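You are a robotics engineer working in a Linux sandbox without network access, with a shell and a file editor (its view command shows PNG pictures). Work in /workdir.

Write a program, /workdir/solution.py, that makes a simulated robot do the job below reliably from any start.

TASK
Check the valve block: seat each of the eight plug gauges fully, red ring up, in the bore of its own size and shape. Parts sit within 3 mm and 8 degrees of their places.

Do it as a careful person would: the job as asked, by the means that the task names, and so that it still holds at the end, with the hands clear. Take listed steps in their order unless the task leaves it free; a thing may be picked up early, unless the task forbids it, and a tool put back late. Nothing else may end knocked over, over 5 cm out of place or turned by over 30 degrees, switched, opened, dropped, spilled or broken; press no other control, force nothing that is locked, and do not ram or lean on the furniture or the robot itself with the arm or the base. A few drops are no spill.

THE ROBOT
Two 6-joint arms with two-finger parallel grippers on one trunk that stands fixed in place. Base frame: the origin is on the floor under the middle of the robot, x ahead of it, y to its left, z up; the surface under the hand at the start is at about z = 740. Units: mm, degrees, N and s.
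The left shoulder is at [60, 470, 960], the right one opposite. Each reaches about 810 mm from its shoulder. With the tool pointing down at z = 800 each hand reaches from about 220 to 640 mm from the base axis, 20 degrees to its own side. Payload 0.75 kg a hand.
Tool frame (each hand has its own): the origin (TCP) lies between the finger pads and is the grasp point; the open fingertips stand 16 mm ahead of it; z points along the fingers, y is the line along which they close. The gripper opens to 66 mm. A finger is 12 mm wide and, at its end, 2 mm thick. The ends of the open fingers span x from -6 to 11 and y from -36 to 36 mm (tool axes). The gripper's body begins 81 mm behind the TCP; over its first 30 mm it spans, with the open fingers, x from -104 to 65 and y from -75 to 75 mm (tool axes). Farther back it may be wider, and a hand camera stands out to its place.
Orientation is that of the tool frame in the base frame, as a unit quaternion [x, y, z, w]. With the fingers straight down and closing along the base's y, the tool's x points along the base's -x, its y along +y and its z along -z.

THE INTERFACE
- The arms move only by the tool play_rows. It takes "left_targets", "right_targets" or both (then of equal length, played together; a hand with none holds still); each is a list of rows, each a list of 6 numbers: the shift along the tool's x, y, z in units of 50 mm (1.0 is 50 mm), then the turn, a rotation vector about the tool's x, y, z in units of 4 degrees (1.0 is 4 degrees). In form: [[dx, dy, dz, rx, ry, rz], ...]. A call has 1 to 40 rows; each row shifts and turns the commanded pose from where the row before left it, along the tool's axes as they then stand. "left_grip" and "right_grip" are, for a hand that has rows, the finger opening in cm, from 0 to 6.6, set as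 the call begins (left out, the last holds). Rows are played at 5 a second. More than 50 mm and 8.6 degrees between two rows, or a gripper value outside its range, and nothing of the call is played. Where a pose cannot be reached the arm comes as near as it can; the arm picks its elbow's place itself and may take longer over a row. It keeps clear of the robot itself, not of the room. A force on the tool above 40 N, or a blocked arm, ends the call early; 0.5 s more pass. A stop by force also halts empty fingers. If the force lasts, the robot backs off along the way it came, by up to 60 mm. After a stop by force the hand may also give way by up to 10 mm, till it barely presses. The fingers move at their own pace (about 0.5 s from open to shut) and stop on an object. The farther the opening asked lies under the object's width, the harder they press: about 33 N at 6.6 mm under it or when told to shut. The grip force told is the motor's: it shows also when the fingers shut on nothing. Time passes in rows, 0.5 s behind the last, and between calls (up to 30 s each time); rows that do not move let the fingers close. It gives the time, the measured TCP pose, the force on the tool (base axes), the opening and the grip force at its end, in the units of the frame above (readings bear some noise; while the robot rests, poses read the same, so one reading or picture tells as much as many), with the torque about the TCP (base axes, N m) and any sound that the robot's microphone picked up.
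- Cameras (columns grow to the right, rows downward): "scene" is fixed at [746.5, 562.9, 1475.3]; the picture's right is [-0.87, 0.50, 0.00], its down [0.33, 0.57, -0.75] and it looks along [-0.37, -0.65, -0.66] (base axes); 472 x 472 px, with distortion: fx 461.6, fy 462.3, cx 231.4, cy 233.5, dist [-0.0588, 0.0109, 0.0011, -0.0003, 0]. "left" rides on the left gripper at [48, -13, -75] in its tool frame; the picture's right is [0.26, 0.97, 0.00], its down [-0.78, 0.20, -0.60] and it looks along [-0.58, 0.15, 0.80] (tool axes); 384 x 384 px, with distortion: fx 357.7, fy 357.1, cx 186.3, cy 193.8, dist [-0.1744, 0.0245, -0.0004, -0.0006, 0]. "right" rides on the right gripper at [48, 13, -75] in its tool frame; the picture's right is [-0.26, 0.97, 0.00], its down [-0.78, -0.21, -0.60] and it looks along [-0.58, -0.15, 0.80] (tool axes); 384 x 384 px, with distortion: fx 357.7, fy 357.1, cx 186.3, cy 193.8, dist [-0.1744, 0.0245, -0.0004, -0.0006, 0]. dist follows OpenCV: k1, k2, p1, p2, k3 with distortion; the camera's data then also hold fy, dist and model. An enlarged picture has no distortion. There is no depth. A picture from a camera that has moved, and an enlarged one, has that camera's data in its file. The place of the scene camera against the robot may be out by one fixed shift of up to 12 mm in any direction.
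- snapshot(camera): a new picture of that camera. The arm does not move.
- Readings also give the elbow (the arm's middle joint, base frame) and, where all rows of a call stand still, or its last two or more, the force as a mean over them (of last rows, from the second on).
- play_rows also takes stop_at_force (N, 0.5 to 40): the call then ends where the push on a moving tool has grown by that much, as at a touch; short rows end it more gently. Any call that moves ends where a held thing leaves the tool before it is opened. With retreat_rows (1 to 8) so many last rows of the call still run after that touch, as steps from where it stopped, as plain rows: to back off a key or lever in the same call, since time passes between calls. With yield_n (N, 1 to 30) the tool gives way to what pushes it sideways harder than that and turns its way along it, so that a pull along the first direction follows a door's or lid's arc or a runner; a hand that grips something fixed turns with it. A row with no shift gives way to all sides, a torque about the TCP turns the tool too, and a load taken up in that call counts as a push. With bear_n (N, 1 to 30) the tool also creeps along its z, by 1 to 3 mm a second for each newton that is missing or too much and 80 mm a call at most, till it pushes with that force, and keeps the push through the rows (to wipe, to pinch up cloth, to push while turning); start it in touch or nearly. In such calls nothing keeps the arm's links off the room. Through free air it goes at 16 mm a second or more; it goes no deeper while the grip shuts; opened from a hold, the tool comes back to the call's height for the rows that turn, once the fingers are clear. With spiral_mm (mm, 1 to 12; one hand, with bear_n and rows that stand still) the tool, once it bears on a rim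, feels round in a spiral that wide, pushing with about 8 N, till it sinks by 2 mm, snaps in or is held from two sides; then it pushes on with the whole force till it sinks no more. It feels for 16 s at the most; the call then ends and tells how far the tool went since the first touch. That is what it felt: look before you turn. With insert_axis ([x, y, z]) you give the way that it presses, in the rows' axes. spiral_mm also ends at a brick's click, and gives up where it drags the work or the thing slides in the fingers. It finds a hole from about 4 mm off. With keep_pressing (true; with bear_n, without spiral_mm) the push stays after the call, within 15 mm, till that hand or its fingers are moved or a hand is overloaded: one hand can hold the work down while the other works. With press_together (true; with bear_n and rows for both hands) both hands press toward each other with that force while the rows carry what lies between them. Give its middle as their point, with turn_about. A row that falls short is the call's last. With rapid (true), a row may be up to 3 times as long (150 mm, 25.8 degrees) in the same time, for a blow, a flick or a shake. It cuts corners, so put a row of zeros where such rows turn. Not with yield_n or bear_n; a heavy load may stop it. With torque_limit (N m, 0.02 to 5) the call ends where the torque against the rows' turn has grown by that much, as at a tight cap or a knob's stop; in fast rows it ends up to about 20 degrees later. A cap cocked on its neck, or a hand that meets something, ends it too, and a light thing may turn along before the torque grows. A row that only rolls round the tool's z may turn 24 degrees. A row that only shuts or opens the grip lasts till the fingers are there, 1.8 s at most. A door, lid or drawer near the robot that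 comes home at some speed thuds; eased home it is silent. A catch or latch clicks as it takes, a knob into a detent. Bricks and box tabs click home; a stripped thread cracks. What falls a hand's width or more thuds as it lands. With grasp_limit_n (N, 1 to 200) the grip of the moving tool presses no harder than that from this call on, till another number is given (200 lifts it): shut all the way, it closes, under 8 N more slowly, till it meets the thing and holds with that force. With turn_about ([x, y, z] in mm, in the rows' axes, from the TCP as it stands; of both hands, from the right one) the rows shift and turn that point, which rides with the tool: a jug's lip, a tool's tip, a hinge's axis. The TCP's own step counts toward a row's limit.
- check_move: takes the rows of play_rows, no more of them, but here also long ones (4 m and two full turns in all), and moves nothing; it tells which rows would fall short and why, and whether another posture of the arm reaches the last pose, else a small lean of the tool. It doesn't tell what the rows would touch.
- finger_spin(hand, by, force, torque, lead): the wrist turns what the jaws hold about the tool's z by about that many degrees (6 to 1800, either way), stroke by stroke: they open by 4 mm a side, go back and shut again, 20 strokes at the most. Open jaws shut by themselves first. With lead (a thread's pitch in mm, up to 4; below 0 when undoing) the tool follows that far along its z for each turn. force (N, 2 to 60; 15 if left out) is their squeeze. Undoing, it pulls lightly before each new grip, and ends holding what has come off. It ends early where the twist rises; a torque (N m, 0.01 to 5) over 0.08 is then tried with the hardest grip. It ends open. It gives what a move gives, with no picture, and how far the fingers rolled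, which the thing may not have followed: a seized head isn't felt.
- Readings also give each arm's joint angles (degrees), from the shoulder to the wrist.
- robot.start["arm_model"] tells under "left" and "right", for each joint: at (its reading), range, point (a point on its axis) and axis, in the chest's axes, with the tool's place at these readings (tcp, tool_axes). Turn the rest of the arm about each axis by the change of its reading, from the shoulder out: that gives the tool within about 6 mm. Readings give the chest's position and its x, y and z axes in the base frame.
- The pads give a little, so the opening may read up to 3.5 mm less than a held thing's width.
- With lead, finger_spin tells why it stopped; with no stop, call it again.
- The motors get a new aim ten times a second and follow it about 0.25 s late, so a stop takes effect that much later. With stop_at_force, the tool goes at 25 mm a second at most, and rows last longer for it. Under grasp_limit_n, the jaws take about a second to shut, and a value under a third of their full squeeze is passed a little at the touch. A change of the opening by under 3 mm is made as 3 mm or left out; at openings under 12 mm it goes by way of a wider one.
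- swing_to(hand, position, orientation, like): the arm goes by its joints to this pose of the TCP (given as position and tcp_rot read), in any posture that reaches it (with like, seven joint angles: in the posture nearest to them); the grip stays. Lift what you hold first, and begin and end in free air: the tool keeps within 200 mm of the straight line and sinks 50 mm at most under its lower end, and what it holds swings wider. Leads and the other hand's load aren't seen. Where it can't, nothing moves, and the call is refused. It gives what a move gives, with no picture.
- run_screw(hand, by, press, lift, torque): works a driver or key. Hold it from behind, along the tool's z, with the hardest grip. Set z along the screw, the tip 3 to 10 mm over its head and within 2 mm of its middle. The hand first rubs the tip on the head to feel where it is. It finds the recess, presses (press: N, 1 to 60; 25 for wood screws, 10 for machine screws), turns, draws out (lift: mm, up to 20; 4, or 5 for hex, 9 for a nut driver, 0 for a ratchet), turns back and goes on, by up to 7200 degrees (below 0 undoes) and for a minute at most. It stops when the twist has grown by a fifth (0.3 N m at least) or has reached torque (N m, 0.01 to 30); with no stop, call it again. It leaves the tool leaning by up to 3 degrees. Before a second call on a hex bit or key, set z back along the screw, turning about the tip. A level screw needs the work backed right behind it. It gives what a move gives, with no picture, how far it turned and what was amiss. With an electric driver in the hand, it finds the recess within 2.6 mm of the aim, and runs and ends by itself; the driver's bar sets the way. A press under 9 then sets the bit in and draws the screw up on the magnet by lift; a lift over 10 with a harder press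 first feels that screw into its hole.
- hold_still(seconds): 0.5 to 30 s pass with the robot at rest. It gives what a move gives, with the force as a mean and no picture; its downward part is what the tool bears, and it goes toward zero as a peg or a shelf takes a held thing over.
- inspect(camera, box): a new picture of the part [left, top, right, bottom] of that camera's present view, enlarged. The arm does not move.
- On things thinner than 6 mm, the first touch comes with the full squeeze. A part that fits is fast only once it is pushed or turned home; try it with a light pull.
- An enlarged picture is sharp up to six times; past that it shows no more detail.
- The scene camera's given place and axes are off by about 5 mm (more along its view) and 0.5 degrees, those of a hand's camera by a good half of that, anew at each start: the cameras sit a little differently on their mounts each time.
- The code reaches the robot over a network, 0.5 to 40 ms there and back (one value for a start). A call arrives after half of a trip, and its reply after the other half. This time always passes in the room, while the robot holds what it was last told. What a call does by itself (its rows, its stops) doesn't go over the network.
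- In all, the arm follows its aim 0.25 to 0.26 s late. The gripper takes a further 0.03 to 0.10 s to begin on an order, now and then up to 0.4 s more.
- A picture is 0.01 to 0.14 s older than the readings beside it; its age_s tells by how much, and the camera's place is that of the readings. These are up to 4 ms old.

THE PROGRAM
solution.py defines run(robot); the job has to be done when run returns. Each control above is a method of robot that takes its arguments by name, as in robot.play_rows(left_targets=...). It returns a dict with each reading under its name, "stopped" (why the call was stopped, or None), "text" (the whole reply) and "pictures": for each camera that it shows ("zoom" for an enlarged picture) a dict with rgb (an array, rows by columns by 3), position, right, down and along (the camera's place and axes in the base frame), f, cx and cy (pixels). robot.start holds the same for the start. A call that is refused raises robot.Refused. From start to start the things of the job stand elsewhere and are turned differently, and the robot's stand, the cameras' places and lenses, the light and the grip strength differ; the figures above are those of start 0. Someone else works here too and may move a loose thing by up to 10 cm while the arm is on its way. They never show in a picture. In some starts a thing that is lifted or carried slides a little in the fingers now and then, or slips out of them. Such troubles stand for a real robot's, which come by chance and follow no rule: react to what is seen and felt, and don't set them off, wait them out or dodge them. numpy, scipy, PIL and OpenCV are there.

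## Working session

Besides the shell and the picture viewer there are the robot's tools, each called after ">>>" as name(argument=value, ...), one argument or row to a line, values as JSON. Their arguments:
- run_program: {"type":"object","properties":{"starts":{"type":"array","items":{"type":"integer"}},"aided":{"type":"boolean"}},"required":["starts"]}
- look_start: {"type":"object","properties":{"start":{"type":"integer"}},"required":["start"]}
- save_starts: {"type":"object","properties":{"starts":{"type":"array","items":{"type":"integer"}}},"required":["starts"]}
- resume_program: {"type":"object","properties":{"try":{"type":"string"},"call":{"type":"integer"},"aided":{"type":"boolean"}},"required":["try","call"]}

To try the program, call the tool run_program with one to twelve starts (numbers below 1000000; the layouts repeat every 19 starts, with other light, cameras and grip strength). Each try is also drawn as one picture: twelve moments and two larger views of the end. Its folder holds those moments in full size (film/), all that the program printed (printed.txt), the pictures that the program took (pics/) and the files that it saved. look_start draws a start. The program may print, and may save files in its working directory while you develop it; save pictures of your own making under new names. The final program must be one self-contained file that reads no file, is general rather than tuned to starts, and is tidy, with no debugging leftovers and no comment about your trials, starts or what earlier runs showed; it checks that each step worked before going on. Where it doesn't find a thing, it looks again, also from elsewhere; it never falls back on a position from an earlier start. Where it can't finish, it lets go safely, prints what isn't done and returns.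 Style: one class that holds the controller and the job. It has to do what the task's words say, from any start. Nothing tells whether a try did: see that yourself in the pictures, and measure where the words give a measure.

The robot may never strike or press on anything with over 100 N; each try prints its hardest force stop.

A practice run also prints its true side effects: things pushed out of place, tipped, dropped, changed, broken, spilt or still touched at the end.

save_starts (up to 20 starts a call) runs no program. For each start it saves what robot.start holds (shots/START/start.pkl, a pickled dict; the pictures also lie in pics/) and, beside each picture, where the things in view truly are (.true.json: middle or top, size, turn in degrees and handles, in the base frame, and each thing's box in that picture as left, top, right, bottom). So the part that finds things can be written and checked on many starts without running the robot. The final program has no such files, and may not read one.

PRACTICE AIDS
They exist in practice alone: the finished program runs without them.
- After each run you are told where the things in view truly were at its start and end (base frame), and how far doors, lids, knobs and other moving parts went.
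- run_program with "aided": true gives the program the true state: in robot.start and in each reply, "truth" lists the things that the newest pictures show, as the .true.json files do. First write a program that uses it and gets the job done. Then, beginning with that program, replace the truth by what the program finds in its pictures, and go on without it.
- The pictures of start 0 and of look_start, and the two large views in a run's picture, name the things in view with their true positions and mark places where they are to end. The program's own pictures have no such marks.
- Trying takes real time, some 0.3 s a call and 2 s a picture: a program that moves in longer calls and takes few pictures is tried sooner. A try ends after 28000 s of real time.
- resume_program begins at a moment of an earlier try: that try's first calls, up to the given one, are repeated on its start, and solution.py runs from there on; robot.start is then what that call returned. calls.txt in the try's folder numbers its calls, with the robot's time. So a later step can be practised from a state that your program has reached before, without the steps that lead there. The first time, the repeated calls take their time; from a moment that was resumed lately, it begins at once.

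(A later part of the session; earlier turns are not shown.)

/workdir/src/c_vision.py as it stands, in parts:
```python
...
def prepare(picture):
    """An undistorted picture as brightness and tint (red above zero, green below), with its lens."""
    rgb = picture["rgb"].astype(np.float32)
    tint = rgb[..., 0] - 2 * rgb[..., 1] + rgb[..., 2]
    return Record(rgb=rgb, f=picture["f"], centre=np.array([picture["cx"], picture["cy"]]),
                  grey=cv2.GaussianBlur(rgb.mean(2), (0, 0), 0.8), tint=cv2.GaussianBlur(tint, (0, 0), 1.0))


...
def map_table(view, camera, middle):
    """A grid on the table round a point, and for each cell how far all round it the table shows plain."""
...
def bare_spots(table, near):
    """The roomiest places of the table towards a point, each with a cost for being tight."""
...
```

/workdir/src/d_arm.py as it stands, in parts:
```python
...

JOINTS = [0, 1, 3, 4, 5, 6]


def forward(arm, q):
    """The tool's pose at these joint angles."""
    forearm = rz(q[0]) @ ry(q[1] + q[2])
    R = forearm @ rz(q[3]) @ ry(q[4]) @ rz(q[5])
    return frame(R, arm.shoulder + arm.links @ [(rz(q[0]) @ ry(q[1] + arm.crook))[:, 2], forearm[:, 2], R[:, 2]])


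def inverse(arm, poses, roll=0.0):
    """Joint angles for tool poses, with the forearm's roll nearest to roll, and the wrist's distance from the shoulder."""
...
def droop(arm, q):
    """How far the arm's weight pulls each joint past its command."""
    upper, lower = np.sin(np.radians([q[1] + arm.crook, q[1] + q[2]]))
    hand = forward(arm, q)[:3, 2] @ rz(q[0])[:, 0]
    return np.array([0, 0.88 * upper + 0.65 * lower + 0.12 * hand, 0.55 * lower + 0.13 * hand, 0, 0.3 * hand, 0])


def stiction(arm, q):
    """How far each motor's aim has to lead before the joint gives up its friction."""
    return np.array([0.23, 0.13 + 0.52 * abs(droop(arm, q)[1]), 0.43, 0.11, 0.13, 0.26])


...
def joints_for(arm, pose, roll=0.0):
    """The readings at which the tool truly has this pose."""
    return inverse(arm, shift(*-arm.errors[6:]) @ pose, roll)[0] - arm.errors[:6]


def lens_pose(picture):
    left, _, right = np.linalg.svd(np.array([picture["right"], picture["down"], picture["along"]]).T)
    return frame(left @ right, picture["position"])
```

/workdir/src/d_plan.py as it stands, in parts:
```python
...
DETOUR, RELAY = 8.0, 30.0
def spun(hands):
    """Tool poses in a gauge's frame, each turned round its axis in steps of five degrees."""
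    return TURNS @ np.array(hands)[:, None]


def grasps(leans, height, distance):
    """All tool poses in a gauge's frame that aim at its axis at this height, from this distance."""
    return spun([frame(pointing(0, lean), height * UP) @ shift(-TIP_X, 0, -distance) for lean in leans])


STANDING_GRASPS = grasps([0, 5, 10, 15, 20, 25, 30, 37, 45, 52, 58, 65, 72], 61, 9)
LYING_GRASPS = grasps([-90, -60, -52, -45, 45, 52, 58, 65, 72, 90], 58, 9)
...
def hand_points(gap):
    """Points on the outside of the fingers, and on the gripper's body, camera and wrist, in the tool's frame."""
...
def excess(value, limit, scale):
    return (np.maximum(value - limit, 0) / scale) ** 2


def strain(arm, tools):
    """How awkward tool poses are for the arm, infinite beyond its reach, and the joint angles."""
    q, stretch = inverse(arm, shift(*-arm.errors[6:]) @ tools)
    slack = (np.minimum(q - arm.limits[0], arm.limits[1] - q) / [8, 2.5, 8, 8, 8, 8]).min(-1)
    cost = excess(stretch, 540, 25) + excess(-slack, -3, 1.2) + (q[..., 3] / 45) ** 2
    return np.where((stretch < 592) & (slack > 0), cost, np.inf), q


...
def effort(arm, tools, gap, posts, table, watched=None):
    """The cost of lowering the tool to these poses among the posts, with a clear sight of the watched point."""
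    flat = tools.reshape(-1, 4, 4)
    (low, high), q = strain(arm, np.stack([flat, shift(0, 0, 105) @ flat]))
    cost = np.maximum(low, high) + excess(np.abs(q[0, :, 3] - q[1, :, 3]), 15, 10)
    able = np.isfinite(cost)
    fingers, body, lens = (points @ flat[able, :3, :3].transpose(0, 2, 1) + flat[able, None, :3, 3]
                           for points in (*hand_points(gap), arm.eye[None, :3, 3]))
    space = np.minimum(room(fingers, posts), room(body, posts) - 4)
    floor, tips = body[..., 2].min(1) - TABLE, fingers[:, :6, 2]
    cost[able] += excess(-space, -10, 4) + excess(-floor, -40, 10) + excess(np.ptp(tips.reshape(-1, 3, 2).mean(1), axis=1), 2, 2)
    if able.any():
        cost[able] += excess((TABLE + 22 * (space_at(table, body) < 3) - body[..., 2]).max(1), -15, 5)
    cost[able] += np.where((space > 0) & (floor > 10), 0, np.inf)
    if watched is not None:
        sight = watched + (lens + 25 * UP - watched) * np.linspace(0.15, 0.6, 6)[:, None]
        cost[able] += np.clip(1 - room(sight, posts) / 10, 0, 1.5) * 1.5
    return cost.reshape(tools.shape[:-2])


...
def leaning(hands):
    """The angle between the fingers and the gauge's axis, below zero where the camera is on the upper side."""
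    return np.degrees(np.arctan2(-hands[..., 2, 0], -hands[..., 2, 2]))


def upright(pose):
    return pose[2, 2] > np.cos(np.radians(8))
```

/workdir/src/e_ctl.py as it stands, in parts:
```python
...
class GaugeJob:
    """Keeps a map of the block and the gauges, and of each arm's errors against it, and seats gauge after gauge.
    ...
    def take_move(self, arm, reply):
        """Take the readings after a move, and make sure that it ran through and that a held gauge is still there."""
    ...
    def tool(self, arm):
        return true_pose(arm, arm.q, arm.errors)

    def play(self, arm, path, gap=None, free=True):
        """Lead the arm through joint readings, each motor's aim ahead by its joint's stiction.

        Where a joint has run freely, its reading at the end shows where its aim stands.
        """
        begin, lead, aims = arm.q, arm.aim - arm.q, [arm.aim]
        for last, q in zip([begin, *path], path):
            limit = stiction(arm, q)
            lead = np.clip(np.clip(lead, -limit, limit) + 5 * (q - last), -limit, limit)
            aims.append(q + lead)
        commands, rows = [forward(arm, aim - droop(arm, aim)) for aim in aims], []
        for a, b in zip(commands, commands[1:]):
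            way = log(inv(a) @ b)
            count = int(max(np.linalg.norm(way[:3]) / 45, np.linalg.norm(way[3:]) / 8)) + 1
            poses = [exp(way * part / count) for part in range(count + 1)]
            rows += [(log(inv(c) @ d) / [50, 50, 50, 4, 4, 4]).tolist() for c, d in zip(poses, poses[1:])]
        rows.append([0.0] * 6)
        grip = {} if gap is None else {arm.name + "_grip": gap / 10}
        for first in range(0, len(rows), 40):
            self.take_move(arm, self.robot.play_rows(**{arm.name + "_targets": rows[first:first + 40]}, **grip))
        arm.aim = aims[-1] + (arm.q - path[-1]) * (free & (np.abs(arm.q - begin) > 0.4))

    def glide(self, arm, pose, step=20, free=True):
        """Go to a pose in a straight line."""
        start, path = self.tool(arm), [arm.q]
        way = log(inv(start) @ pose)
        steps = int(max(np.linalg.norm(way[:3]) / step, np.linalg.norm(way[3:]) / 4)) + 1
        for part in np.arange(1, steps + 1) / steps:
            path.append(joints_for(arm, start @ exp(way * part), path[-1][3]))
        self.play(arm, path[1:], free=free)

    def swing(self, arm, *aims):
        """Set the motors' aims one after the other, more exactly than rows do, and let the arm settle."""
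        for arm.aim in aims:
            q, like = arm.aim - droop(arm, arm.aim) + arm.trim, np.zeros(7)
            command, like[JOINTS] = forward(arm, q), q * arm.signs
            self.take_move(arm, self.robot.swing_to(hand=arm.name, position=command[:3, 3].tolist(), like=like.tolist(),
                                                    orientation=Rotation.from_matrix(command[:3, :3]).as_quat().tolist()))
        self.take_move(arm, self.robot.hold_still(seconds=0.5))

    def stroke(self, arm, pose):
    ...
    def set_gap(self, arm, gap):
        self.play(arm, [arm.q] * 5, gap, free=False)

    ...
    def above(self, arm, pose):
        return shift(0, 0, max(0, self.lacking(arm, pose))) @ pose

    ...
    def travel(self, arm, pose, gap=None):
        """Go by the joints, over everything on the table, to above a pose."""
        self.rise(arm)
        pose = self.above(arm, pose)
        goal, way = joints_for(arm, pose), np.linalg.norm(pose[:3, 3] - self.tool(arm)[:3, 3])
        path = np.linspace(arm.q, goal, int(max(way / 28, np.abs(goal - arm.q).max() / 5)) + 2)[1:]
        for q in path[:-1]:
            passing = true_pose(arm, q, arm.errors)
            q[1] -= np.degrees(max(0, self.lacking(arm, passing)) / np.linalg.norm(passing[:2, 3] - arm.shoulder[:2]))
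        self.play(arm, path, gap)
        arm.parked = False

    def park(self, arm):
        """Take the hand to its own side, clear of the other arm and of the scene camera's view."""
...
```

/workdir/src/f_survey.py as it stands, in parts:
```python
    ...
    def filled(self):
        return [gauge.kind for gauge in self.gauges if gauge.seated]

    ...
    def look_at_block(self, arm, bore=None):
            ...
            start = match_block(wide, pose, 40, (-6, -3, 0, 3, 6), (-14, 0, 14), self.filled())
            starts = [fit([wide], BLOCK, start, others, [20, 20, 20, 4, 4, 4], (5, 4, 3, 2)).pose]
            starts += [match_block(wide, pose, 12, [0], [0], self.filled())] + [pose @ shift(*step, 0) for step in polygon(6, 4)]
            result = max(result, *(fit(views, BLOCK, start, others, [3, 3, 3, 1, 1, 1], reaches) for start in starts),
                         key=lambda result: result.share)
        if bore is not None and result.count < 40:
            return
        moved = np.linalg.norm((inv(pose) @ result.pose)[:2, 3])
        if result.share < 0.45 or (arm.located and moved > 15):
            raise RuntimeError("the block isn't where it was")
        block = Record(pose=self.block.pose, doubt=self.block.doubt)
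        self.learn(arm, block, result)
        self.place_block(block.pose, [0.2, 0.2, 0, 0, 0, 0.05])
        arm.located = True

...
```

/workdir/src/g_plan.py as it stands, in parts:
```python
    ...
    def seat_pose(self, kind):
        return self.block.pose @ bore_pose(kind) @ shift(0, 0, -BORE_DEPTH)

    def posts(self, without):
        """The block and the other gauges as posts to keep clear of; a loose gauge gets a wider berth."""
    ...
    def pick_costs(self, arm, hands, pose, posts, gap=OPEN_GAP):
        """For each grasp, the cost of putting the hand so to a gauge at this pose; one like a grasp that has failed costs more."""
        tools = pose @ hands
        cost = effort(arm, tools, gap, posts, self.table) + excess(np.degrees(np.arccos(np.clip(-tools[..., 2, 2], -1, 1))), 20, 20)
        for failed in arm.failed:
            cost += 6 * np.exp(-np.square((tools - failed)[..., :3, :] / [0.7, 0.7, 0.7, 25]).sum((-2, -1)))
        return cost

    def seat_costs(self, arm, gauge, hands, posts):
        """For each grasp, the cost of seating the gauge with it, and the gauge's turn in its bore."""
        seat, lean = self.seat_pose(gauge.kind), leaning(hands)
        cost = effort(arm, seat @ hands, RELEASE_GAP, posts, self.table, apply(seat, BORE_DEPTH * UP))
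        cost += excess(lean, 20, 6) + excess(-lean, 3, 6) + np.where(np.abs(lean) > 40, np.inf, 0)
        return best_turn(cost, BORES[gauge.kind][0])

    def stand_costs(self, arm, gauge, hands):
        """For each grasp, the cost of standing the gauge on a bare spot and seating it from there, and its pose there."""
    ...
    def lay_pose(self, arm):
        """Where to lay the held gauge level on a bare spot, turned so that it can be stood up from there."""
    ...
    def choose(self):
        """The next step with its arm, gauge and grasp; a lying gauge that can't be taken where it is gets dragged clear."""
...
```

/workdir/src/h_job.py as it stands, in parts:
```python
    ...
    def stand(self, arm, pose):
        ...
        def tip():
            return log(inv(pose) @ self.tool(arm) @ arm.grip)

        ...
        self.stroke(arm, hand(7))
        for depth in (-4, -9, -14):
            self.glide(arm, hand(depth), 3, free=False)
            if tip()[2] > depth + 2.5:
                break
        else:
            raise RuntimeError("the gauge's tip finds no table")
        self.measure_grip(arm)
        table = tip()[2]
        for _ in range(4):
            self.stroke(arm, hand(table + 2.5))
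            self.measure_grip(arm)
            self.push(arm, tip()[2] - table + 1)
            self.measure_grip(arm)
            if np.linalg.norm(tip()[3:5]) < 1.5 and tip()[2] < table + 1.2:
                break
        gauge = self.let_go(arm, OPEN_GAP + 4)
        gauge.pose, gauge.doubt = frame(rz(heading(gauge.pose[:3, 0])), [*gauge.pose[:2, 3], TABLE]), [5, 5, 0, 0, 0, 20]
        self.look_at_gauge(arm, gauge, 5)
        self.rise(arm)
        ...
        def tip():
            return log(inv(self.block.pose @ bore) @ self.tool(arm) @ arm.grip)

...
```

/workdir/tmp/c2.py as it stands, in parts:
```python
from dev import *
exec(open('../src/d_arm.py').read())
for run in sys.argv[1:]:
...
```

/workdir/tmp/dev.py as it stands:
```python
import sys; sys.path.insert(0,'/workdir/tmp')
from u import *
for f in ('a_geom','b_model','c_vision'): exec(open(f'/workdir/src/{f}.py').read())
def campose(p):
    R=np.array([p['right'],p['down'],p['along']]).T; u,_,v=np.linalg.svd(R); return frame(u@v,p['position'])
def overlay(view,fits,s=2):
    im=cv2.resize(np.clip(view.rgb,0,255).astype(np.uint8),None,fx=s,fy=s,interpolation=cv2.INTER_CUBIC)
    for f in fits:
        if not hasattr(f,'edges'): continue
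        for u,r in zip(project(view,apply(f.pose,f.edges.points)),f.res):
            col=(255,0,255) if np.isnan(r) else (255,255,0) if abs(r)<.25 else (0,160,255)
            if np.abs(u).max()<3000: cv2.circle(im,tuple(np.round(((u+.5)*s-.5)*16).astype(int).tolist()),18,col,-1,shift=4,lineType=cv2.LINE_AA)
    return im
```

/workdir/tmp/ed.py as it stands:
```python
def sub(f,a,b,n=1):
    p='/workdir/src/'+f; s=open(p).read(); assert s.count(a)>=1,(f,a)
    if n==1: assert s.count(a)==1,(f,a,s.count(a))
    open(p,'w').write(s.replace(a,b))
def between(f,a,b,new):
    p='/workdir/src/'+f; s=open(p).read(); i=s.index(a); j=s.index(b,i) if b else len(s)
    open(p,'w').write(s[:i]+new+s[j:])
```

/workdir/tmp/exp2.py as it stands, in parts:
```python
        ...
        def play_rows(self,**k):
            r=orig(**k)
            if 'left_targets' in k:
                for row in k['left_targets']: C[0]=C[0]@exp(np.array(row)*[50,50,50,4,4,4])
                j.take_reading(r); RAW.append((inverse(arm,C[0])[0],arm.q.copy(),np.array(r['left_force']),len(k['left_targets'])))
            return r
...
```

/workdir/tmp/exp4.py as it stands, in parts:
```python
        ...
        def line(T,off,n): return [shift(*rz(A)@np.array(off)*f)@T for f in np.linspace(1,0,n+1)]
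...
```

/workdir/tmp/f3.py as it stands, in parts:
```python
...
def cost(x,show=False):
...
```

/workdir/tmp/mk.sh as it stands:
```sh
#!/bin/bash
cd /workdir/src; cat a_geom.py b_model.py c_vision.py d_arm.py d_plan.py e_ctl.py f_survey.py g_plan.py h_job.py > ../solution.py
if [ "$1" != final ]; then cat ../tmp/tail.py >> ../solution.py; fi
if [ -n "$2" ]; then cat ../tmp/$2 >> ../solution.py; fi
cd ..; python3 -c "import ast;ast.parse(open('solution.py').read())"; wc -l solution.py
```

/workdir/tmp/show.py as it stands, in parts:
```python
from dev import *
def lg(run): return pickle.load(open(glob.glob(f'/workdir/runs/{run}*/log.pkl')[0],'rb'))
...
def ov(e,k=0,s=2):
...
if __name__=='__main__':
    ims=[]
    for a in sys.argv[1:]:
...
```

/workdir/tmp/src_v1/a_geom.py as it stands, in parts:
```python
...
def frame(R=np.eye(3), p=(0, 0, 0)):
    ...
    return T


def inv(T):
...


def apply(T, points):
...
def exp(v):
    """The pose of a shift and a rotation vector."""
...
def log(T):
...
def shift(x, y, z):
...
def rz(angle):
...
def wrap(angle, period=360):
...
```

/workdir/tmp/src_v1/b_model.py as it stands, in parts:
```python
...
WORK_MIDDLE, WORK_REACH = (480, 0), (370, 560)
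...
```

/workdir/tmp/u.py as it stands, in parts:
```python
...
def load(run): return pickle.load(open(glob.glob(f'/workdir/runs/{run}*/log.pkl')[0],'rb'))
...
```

```bash
cd /workdir && cp -r src tmp/src_v2 && cd tmp && python3 - <<'E'
from ed import *
sub('d_arm.py','''def lens_pose(picture):''','''def steadied(q, roll):
    """With the wrist nearly straight, the angles that keep this roll of the forearm and point the tool almost alike."""
    turn = wrap(q[3] - roll) * np.clip(2 - abs(q[4]) / STRAIGHT, 0, 1)
    return np.r_[q[:3], q[3] - turn, q[4] * np.cos(np.radians(turn)), q[5] + turn]


def lens_pose(picture):''')
sub('d_arm.py','''JOINTS = [0, 1, 3, 4, 5, 6]
''','''JOINTS = [0, 1, 3, 4, 5, 6]
# Within this angle of its straight posture, the wrist cannot follow a straight line.
STRAIGHT = 8.0
# The upper front edge of the beam that carries the arms, ahead of and above the shoulders.
BEAM = (118.0, -122.0)
''')
sub('d_plan.py','''    able = np.isfinite(cost)
''','''    cost += excess(-np.abs(q[0, :, 4]), -2 * STRAIGHT, 3)
    able = np.isfinite(cost)
''')
sub('d_plan.py','''    cost[able] += np.where((space > 0) & (floor > 10), 0, np.inf)
''','''    beam = (np.concatenate([fingers, body], 1) - arm.errors[6:] - arm.shoulder)[..., ::2] - BEAM
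    beam = np.linalg.norm(np.maximum(beam, 0), axis=2).min(1)
    cost[able] += np.where((space > 0) & (floor > 10) & (beam > 5), excess(-beam, -25, 6), np.inf)
''')
between('e_ctl.py','    def play(self','    def swing(self','''    def play(self, arm, path, gap=None, free=True):
        """Lead the arm through joint readings, each motor's aim ahead by its joint's stiction.

        Where a joint has run freely, its reading at the end shows where its aim stands.
        """
        def astray():
            miss = log(inv(forward(arm, path[-1])) @ forward(arm, arm.q))
            return free and (np.linalg.norm(miss[:3]) > 11 or np.linalg.norm(miss[3:]) > 4)

        begin, lead, aims = arm.q, arm.aim - arm.q, [arm.aim]
        for last, q in zip([begin, *path], path):
            limit = stiction(arm, q)
            lead = np.clip(np.clip(lead, -limit, limit) + 5 * (q - last), -limit, limit)
            aims.append(q + lead)
        if gap is None and min(abs(aim[4]) for aim in aims) < STRAIGHT:
            self.swing(arm, *aims[:0:-3][::-1])
        else:
            self.send_rows(arm, aims, gap)
            if astray():
                self.swing(arm, aims[-1])
        if astray():
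            raise RuntimeError(f"the {arm.name} arm doesn't get where it should")
        arm.aim = aims[-1] + (arm.q - path[-1]) * (free & (np.abs(arm.q - begin) > 0.4))

    def send_rows(self, arm, aims, gap):
        """Take the motors' aims from the first of these to the last without a halt."""
        commands, rows = [forward(arm, aim - droop(arm, aim)) for aim in aims], []
        for a, b in zip(commands, commands[1:]):
            way = log(inv(a) @ b)
            count = int(max(np.linalg.norm(way[:3]) / 45, np.linalg.norm(way[3:]) / 8)) + 1
            poses = [exp(way * part / count) for part in range(count + 1)]
            rows += [(log(inv(c) @ d) / [50, 50, 50, 4, 4, 4]).tolist() for c, d in zip(poses, poses[1:])]
        rows.append([0.0] * 6)
        grip = {} if gap is None else {arm.name + "_grip": gap / 10}
        for first in range(0, len(rows), 40):
            self.take_move(arm, self.robot.play_rows(**{arm.name + "_targets": rows[first:first + 40]}, **grip))

    def glide(self, arm, pose, step=20, free=True):
        """Go to a pose in a straight line."""
        start, path = self.tool(arm), [arm.q]
        way = log(inv(start) @ pose)
        steps = int(max(np.linalg.norm(way[:3]) / step, np.linalg.norm(way[3:]) / 4)) + 1
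        roll = joints_for(arm, pose, arm.q[3])[3] if pose[2, 3] < start[2, 3] else arm.q[3]
        for part in np.arange(1, steps + 1) / steps:
            path.append(steadied(joints_for(arm, start @ exp(way * part), path[-1][3]), roll))
        self.play(arm, path[1:], free=free)

''')
sub('e_ctl.py','''        pose = self.above(arm, pose)
        goal, way = joints_for(arm, pose), np.linalg.norm(pose[:3, 3] - self.tool(arm)[:3, 3])
''','''        if gap and abs(gap - arm.gap) > 3:
            self.set_gap(arm, gap)
        roll, pose = joints_for(arm, pose)[3], self.above(arm, pose)
        goal, way = steadied(joints_for(arm, pose, roll), roll), np.linalg.norm(pose[:3, 3] - self.tool(arm)[:3, 3])
''')
sub('e_ctl.py','''        self.play(arm, path, gap)
        arm.parked = False
''','''        arm.parked = False
        self.play(arm, path)
''')
sub('h_job.py','''        table = tip()[2]
''','''        table = tip()[2]
        if table > 7:
            raise RuntimeError("something is in the way of the gauge")
''')
E
cat > p2.py <<'E'
from dev import *
import time
from multiprocessing import Pool
exec(''.join(open(f'../src/{f}.py').read() for f in('d_arm','d_plan','e_ctl','f_survey','g_plan','h_job')))
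off={'square':45,'triangle':-30,'hexagon':30,'half round':90}
def world(s,rng=None):
    st=pickle.load(open(f'../shots/{s}/start.pkl','rb'))
    t=json.load(open(f'../shots/{s}/pics/000_scene.true.json')); t=t if isinstance(t,list) else t['things']
    j=GaugeJob(Record(start=st)); p=st['pictures']['scene']; K=np.array([[p['f'],0,p['cx']],[0,p.get('fy',p['f']),p['cy']],[0,0,1]]); K2=K.copy(); K2[1,1]=K[0,0]
    wide=prepare(dict(p,rgb=cv2.undistort(np.array(p['rgb']),K,np.array(p['dist']),None,K2)))
    for x in t:
        if x['name']=='valve block': j.block=Record(pose=shift(*x['centre'][:2],766))
        if 'plug' in x['name']:
            k=x['name'][:-11]; j.gauges.append(Record(kind=k,seated=False,pose=frame(rz(x['yaw']+off.get(k,0)),[*x['centre'][:2],740])))
    j.table=map_table(wide,j.scene,j.block.pose[:3,3]); j.spots=bare_spots(j.table,[WORK_MIDDLE[0]-130,0])
    if rng:
        for a in j.arms: a.errors=rng.normal(size=9)*[1,1,1,1.5,1.5,2,6,6,3]
    return j
def play(j):
    out=[];worst=0
    for n in range(16):
        c=j.choose()
        if c is None: break
        step,arm,g,hand=c
        if step==j.drag: out.append('DRAG'); worst=98; break
        pc=j.pick_costs(arm,hand[None,None],g.pose,j.posts(g))[0,0]; H=spun([hand])
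        if upright(g.pose): j.spots.append((g.pose[:3,3],1.))
        g.pose=None; sc,turn=(v[0,0] for v in j.seat_costs(arm,g,H,j.posts(g))); worst=max(worst,pc)
        tag='%s%s%.0f:%.0f'%(g.kind[:3],arm.name[0].upper(),leaning(hand),pc)
        if sc>DETOUR:
            tc,pose=(v[0,0] for v in j.stand_costs(arm,g,H))
            if tc<sc and (tc<RELAY+10 or abs(leaning(hand))<75): g.pose=pose; out.append(tag+'>T%.0f@%.0f,%.0f'%(tc,*pose[:2,3])); continue
        if not np.isfinite(sc):
            arm.held,arm.grip=g,inv(hand); g.pose=j.lay_pose(arm); arm.held=None; out.append(tag+'>LAY')
            if g.pose is None: out.append('NONE'); g.kind=None; j.gauges.remove(g)
            continue
        g.pose=j.seat_pose(g.kind)@turn; g.seated=True; out.append(tag+'+%.0f'%sc); worst=max(worst,sc)
    return out,worst
def one(a):
    s,seed=a; j=world(s,np.random.default_rng(seed*100+s) if seed else None); t0=time.process_time(); out,worst=play(j)
    return '%d %d/%d w%.0f %s %.0fs'%(s,sum(g.seated for g in j.gauges),len(j.gauges),worst,' '.join(o for o in out if '>' in o or int(o.split('+')[-1])>4 or int(o.split(':')[1].split('+')[0])>4),time.process_time()-t0)
if __name__=='__main__':
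    for r in Pool(8).imap(one,[(s,int(sys.argv[1])) for s in (map(int,sys.argv[2:]) if sys.argv[2:] else range(19))]): print(r,flush=True)
E
nproc; export OMP_NUM_THREADS=1 OPENBLAS_NUM_THREADS=1; time python3 p2.py 0
```

```text
2
0 8/8 w7 halR45:4>T17@606,-80 triR30:1+7 squL0:0>T9@348,79 smaR45:4>T9@362,-108 29s
1 8/8 w5 triL25:0+5 4s
2 8/8 w5 halL37:2>T9@403,279 hexR30:5+3 6s
3 8/8 w2 squL10:0>T8@257,-28 smaR45:2>T10@251,44 39s
4 8/8 w4  4s
5 8/8 w10 squL30:1>T8@304,-27 larL58:10>T10@304,-27 34s
6 8/8 w4 halR45:2>T11@345,-212 flaR45:2>T9@345,-212 smaL45:4>T9@354,-155 25s
7 8/8 w22 triR45:2>T11@345,-301 larL30:0+5 squL5:0>T9@345,44 smaR65:22>T11@345,44 37s
8 8/8 w4 flaL52:4>T9@350,290 18s
9 8/8 w5 triL30:0+5 hexR45:2>T9@343,-157 20s
10 8/8 w1 halR20:0>T9@349,-64 squL25:0>T8@349,-64 25s
11 8/8 w6 larL30:0+6 4s
12 8/8 w4 flaL45:4>T9@493,278 16s
13 8/8 w3 squL10:0>T8@310,39 21s
14 8/8 w4 flaR45:2>T10@269,-226 14s
15 8/8 w5 hexL30:5+3 halR25:0>T10@347,58 17s
16 8/8 w4 halL45:4>T9@301,178 18s
17 8/8 w4 halR30:3>T9@351,-1 smaR52:4>T9@389,-207 17s
18 8/8 w4 squL20:0>T8@293,-56 smaL52:4>T10@251,97 33s
real	3m21.432s
user	5m59.202s
sys	0m21.479s
```

```bash
cd /workdir/tmp && cat > p3.py <<'E'
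from p2 import *
j=world(7); g=[g for g in j.gauges if g.kind=='small round'][0]; print(g.pose[:3,3], j.arms[0].links, j.arms[0].shoulder,j.arms[1].shoulder)
for arm in j.arms:
  for lean in(52,58,65,72,80):
    H=grasps([lean],61,9); T=(g.pose@H)[0]; q,s=inverse(arm,T); i=s.argmin(); t=T[i]; q2,s2=inverse(arm,shift(0,0,105)@t)
    f,b=hand_points(44); print(arm.name,lean,'stretch %.0f %.0f'%(s[i],s2),q[i].round(),'floor %.0f'%(apply(t,b)[:,2].min()-740),'eff %.1f'%effort(arm,t[None],44,[],j.table)[0],'all %.1f'%j.pick_costs(arm,H,g.pose,j.posts(g)).min())
import pickle
L=pickle.load(open('../runs/032_start26/log.pkl','rb'))
for k in (30,80,150,len(L)-1): print([(a[0],a[5].round(1)) for a in L[k][9]])
E
python3 p3.py
```

```text
[671. -17. 740.] [305.86 299.94 199.76] [ 60.  470.  959.9] [  60.  -470.   959.9]
left 52 stretch 620 624 [-39.  81.  11.   1.  35.  -1.] floor 53 eff inf all inf
left 58 stretch 608 609 [-39.  83.  11.   1.  28.  -2.] floor 42 eff inf all inf
left 65 stretch 597 595 [-39.  76.  30.   4.   9.  -5.] floor 31 eff inf all inf
left 72 stretch 591 584 [-39.  75.  37. -11.  -4.  11.] floor 19 eff inf all inf
left 80 stretch 589 577 [-39.  77.  39.  -3. -16.   3.] floor 7 eff inf all inf
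right 52 stretch 599 603 [36. 73. 29.  1. 27. -1.] floor 53 eff inf all inf
right 58 stretch 587 588 [36. 69. 40.  2. 13. -2.] floor 42 eff 9.3 all 12.9
right 65 stretch 577 574 [ 36.  68.  47.  59.   1. -59.] floor 31 eff 51.1 all 20.8
right 72 stretch 570 563 [ 36.  68.  51.  -3. -11.   3.] floor 19 eff 14.8 all 30.4
right 80 stretch 568 556 [ 36.  71.  52.  -2. -23.   1.] floor 7 eff inf all inf
[('left', array([0., 0., 0., 0., 0., 0., 0., 0., 0.])), ('right', array([0., 0., 0., 0., 0., 0., 0., 0., 0.]))]
[('left', array([ -0.7,   0.2,  -0.4,   1.8,   0.5,  -2.9, -10.4, -13.1,   0.1])), ('right', array([ -0.5,  -0.3,   0.6,   0.7,  -1.1,   2.6, -11.8,  -9.1,   1.2]))]
[('left', array([ -0.7,   0.2,  -0.4,   1.8,   0.5,  -2.9, -10.4, -13.1,   0.1])), ('right', array([ -0.5,  -0. ,   0.8,   0.6,  -1.4,   2.6, -12.9,  -9.4,   2.6]))]
[('left', array([ -0.9,   0.4,  -0.3,   2. ,   0.6,  -3.1,  -8.8, -12. ,   1.4])), ('right', array([ -0.6,   0.1,   0.4,   0.8,  -1.2,   2.4, -13.6,  -9.4,   3. ]))]
```

```bash
cd /workdir/tmp && python3 - <<'E'
from ed import *
sub('d_plan.py','''STANDING_GRASPS = grasps([0, 5, 10, 15, 20, 25, 30, 37, 45, 52, 58, 65, 72], 61, 9)''','''STANDING_GRASPS = np.vstack([grasps([0, 5, 10, 15, 20, 25, 30, 37, 45, 52], 61, 9), grasps([56, 60, 65, 72], 64, 10.5)])''')
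sub('d_plan.py','''    slack = (np.minimum(q - arm.limits[0], arm.limits[1] - q) / [8, 2.5, 8, 8, 8, 8]).min(-1)
    cost = excess(stretch, 540, 25) + excess(-slack, -3, 1.2) + (q[..., 3] / 45) ** 2
    return np.where((stretch < 592) & (slack > 0), cost, np.inf), q''','''    q -= arm.errors[:6]
    slack = (np.minimum(q - arm.limits[0], arm.limits[1] - q) / [8, 2.5, 8, 8, 8, 8]).min(-1)
    cost = excess(stretch, 540, 25) + excess(-slack, -3, 1.2) + excess(-slack, 0, 0.1) + (q[..., 3] / 45) ** 2
    return np.where((stretch < 598) & (slack > -0.4), cost, np.inf), q''')
sub('e_ctl.py','''q, like = arm.aim - droop(arm, arm.aim) + arm.trim, np.zeros(7)''','''q, like = np.clip(arm.aim - droop(arm, arm.aim) + arm.trim, *arm.limits + [[0.1], [-0.1]]), np.zeros(7)''')
E
cd ..; grep -B12 -A12 '!!' runs/032_start34/trace.txt | cut -c1-150
```

```text
    #242 measure_grip half round n183 s0.86 c0.84 [ 0.2  0.4  0.1  0.6  0.1 -0.3]
SEAT half round t=397 c=440
    #243 measure_grip half round n183 s0.92 c0.91 [-0.  -0.1 -0.1 -0.  -0.1  0.1]
    #244 look_at_block block n241 s0.35 c0.13 [ 1.1  2.5  0.1 -0.3 -0.2 -0. ]
    #245 <genexpr> block n242 s0.44 c0.00 [ 0.1  0.  -0.1 -0.2 -0.1 -0.3]
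    #246 <genexpr> block n265 s0.24 c0.00 [-0.3 -1.6  1.5 -0.5 -0.2 -0.1]
    #247 <genexpr> block n244 s0.21 c0.29 [-0.2  1.7  1.6  0.7  0.3 -0.2]
    #248 <genexpr> block n242 s0.44 c0.00 [-0.4 -1.7 -2.4  0.3 -0.1 -0. ]
    #249 <genexpr> block n242 s0.20 c0.00 [ 2.  -1.  -0.8 -0.7  0.1 -0.9]
    #250 <genexpr> block n231 s0.15 c0.08 [-0.9  0.9  1.   0.2  0.1  1. ]
    #251 <genexpr> block n176 s0.18 c0.00 [-0.2  0.7 -1.4  0.5  0.1 -0.1]
    #252 <genexpr> block n169 s0.23 c0.00 [-0.8  1.8  0.1  0.1  0.  -0.1]
!! look_at_block the block isn't where it was
    play 446 5 push   gap 22.3
SURVEY t=404 c=446
    #253 find_block block n520 s0.63 c0.48 [ 0.2 -0.1  0.1 -0.3 -0.3  0. ]
    #254 sits small round n216 s0.70 c0.80 [ 0.6  0.1  0.4 -0.1 -0.3  0. ]
    #255 sits hexagon n268 s0.65 c0.83 [ 0.3 -0.4  0.  -0.5 -0.1  0.5]
    #256 sits large round n242 s0.66 c0.77 [ 0.4 -0.4  0.2 -0.3 -0.2  0. ]
    #257 sits square n250 s0.64 c0.78 [ 0.8 -0.1  1.6 -0.2 -0.3 -0.2]
    #258 sits flat n241 s0.66 c0.79 [ 0.4  0.1 -0.  -0.1 -0.3  0.9]
    #259 sits triangle n260 s0.60 c0.79 [-0.1 -0.5  0.6 -0.4  0.  -0.4]
    #260 sits medium round n228 s0.66 c0.83 [ 0.6 -0.6  0.8 -0.4 -0.1  0. ]
  block [449.1  82.4 766. ] -0.2 spots 14 clutter []
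    #261 measure_grip half round n178 s0.73 c0.66 [-0.7 -0.2 -2.5 -0.2  0.7  0.7]
```

```bash
cd /workdir/tmp && python3 show.py 032_start34 245 248 248:1 248:2; grep -A14 '#261' ../runs/032_start34/trace.txt | cut -c1-130
```

```text
    #261 measure_grip half round n178 s0.73 c0.66 [-0.7 -0.2 -2.5 -0.2  0.7  0.7]
SEAT half round t=408 c=457
    #262 measure_grip half round n178 s0.84 c0.85 [ 0.2 -0.   0.2 -0.  -0.  -0.1]
    #263 look_at_block block n251 s0.37 c0.00 [ 1.5  1.1  1.6 -0.  -0.2 -0.5]
    #264 <genexpr> block n241 s0.33 c0.00 [-0.2  0.1  1.8  0.1  1.8  0.1]
    #265 <genexpr> block n241 s0.47 c0.00 [ 2.7 -0.4 -0.2  0.3 -0.6  0.1]
    #266 <genexpr> block n242 s0.48 c0.00 [-2.   1.1  0.2  0.1 -0.3  0.1]
    #267 <genexpr> block n241 s0.47 c0.00 [ 0.4 -2.9 -0.2  0.3 -0.6  0. ]
    #268 <genexpr> block n294 s0.14 c0.00 [ 0.9 -1.6 -1.6 -0.3  0.1  0.2]
    #269 <genexpr> block n300 s0.17 c0.00 [ 2.   0.1  0.6  0.9 -0.4  0.6]
    #270 <genexpr> block n297 s0.16 c0.00 [ 0.9  1.8 -1.1  0.2 -0.4 -0.8]
    #271 <genexpr> block n255 s0.23 c0.00 [ 1.1  1.1 -2.9  2.  -0.6  0.4]
    #272 measure_grip half round n178 s0.90 c0.87 [-0.1 -0.  -0.2  0.  -0.   0.3]
    play 465 3 free tip [-2.   0.8 24.7 -0.2 -0.1  0. ]  
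    play 469 1 stroke tip [ 1.  -0.6  5.4  0.  -0.2  0.2]  
```

View /workdir/tmp/z.png

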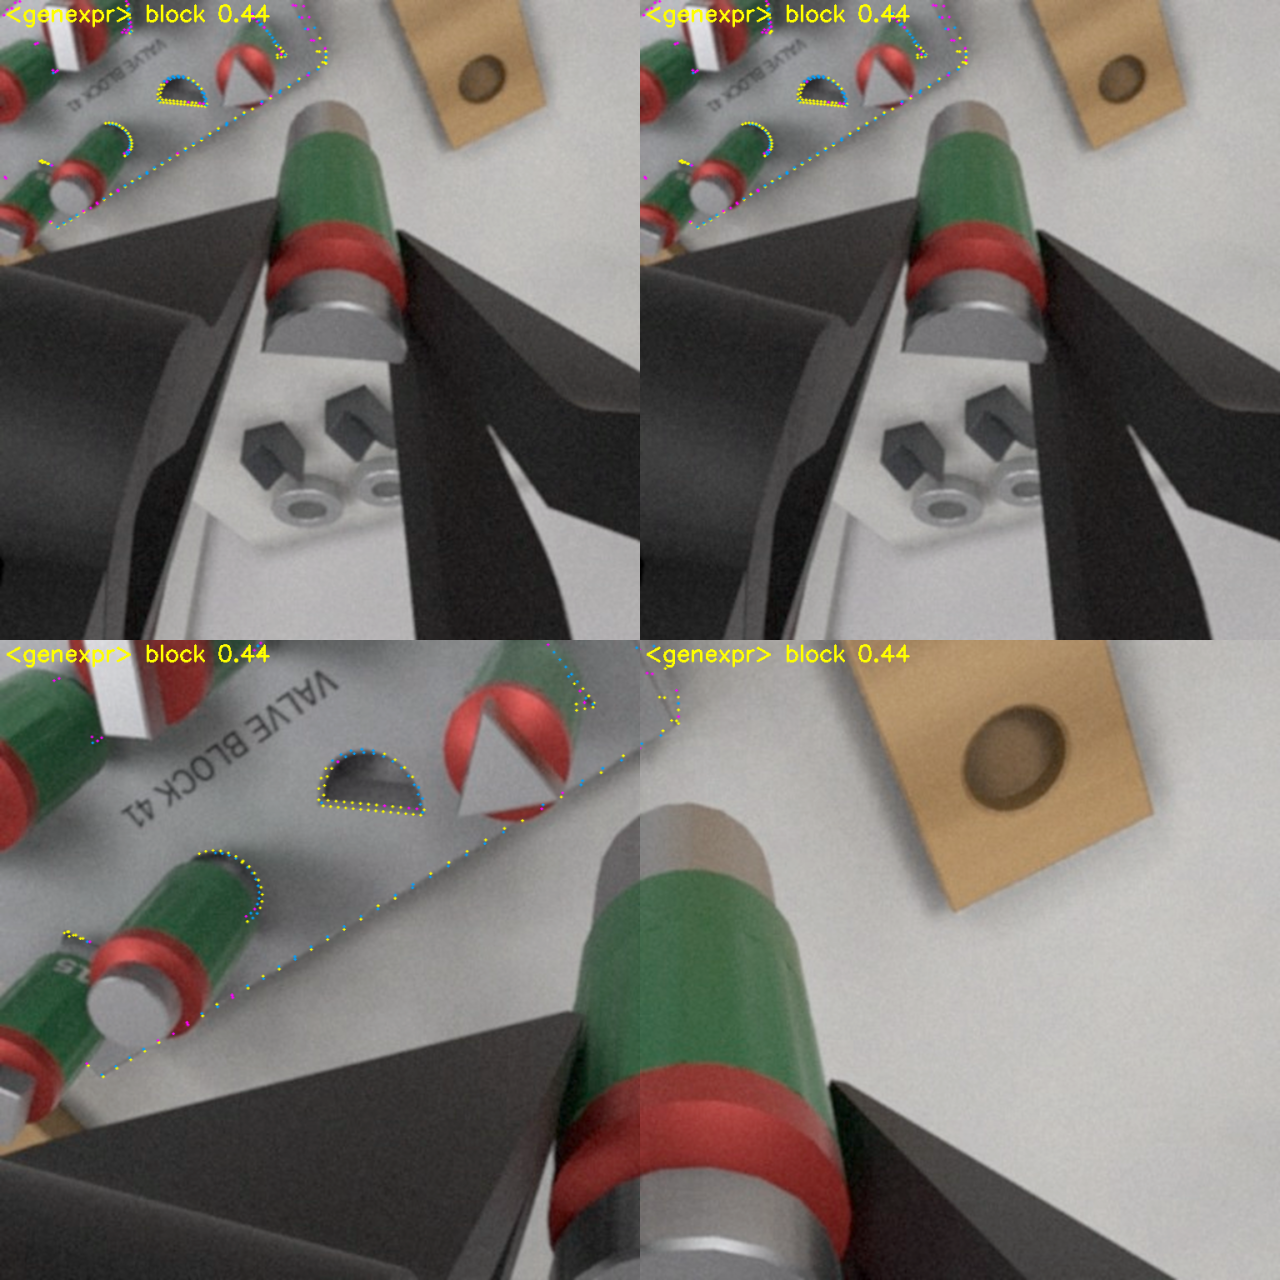

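```bash
cd /workdir/tmp && python3 - <<'E'
from ed import *
sub('f_survey.py','if result.share < 0.45 or (arm.located and moved > 15):','if result.share < 0.48 - 0.02 * len(self.filled()) or (arm.located and moved > 15):')
E
cd ..; tmp/mk.sh dev
```

```text
1558 solution.py
```

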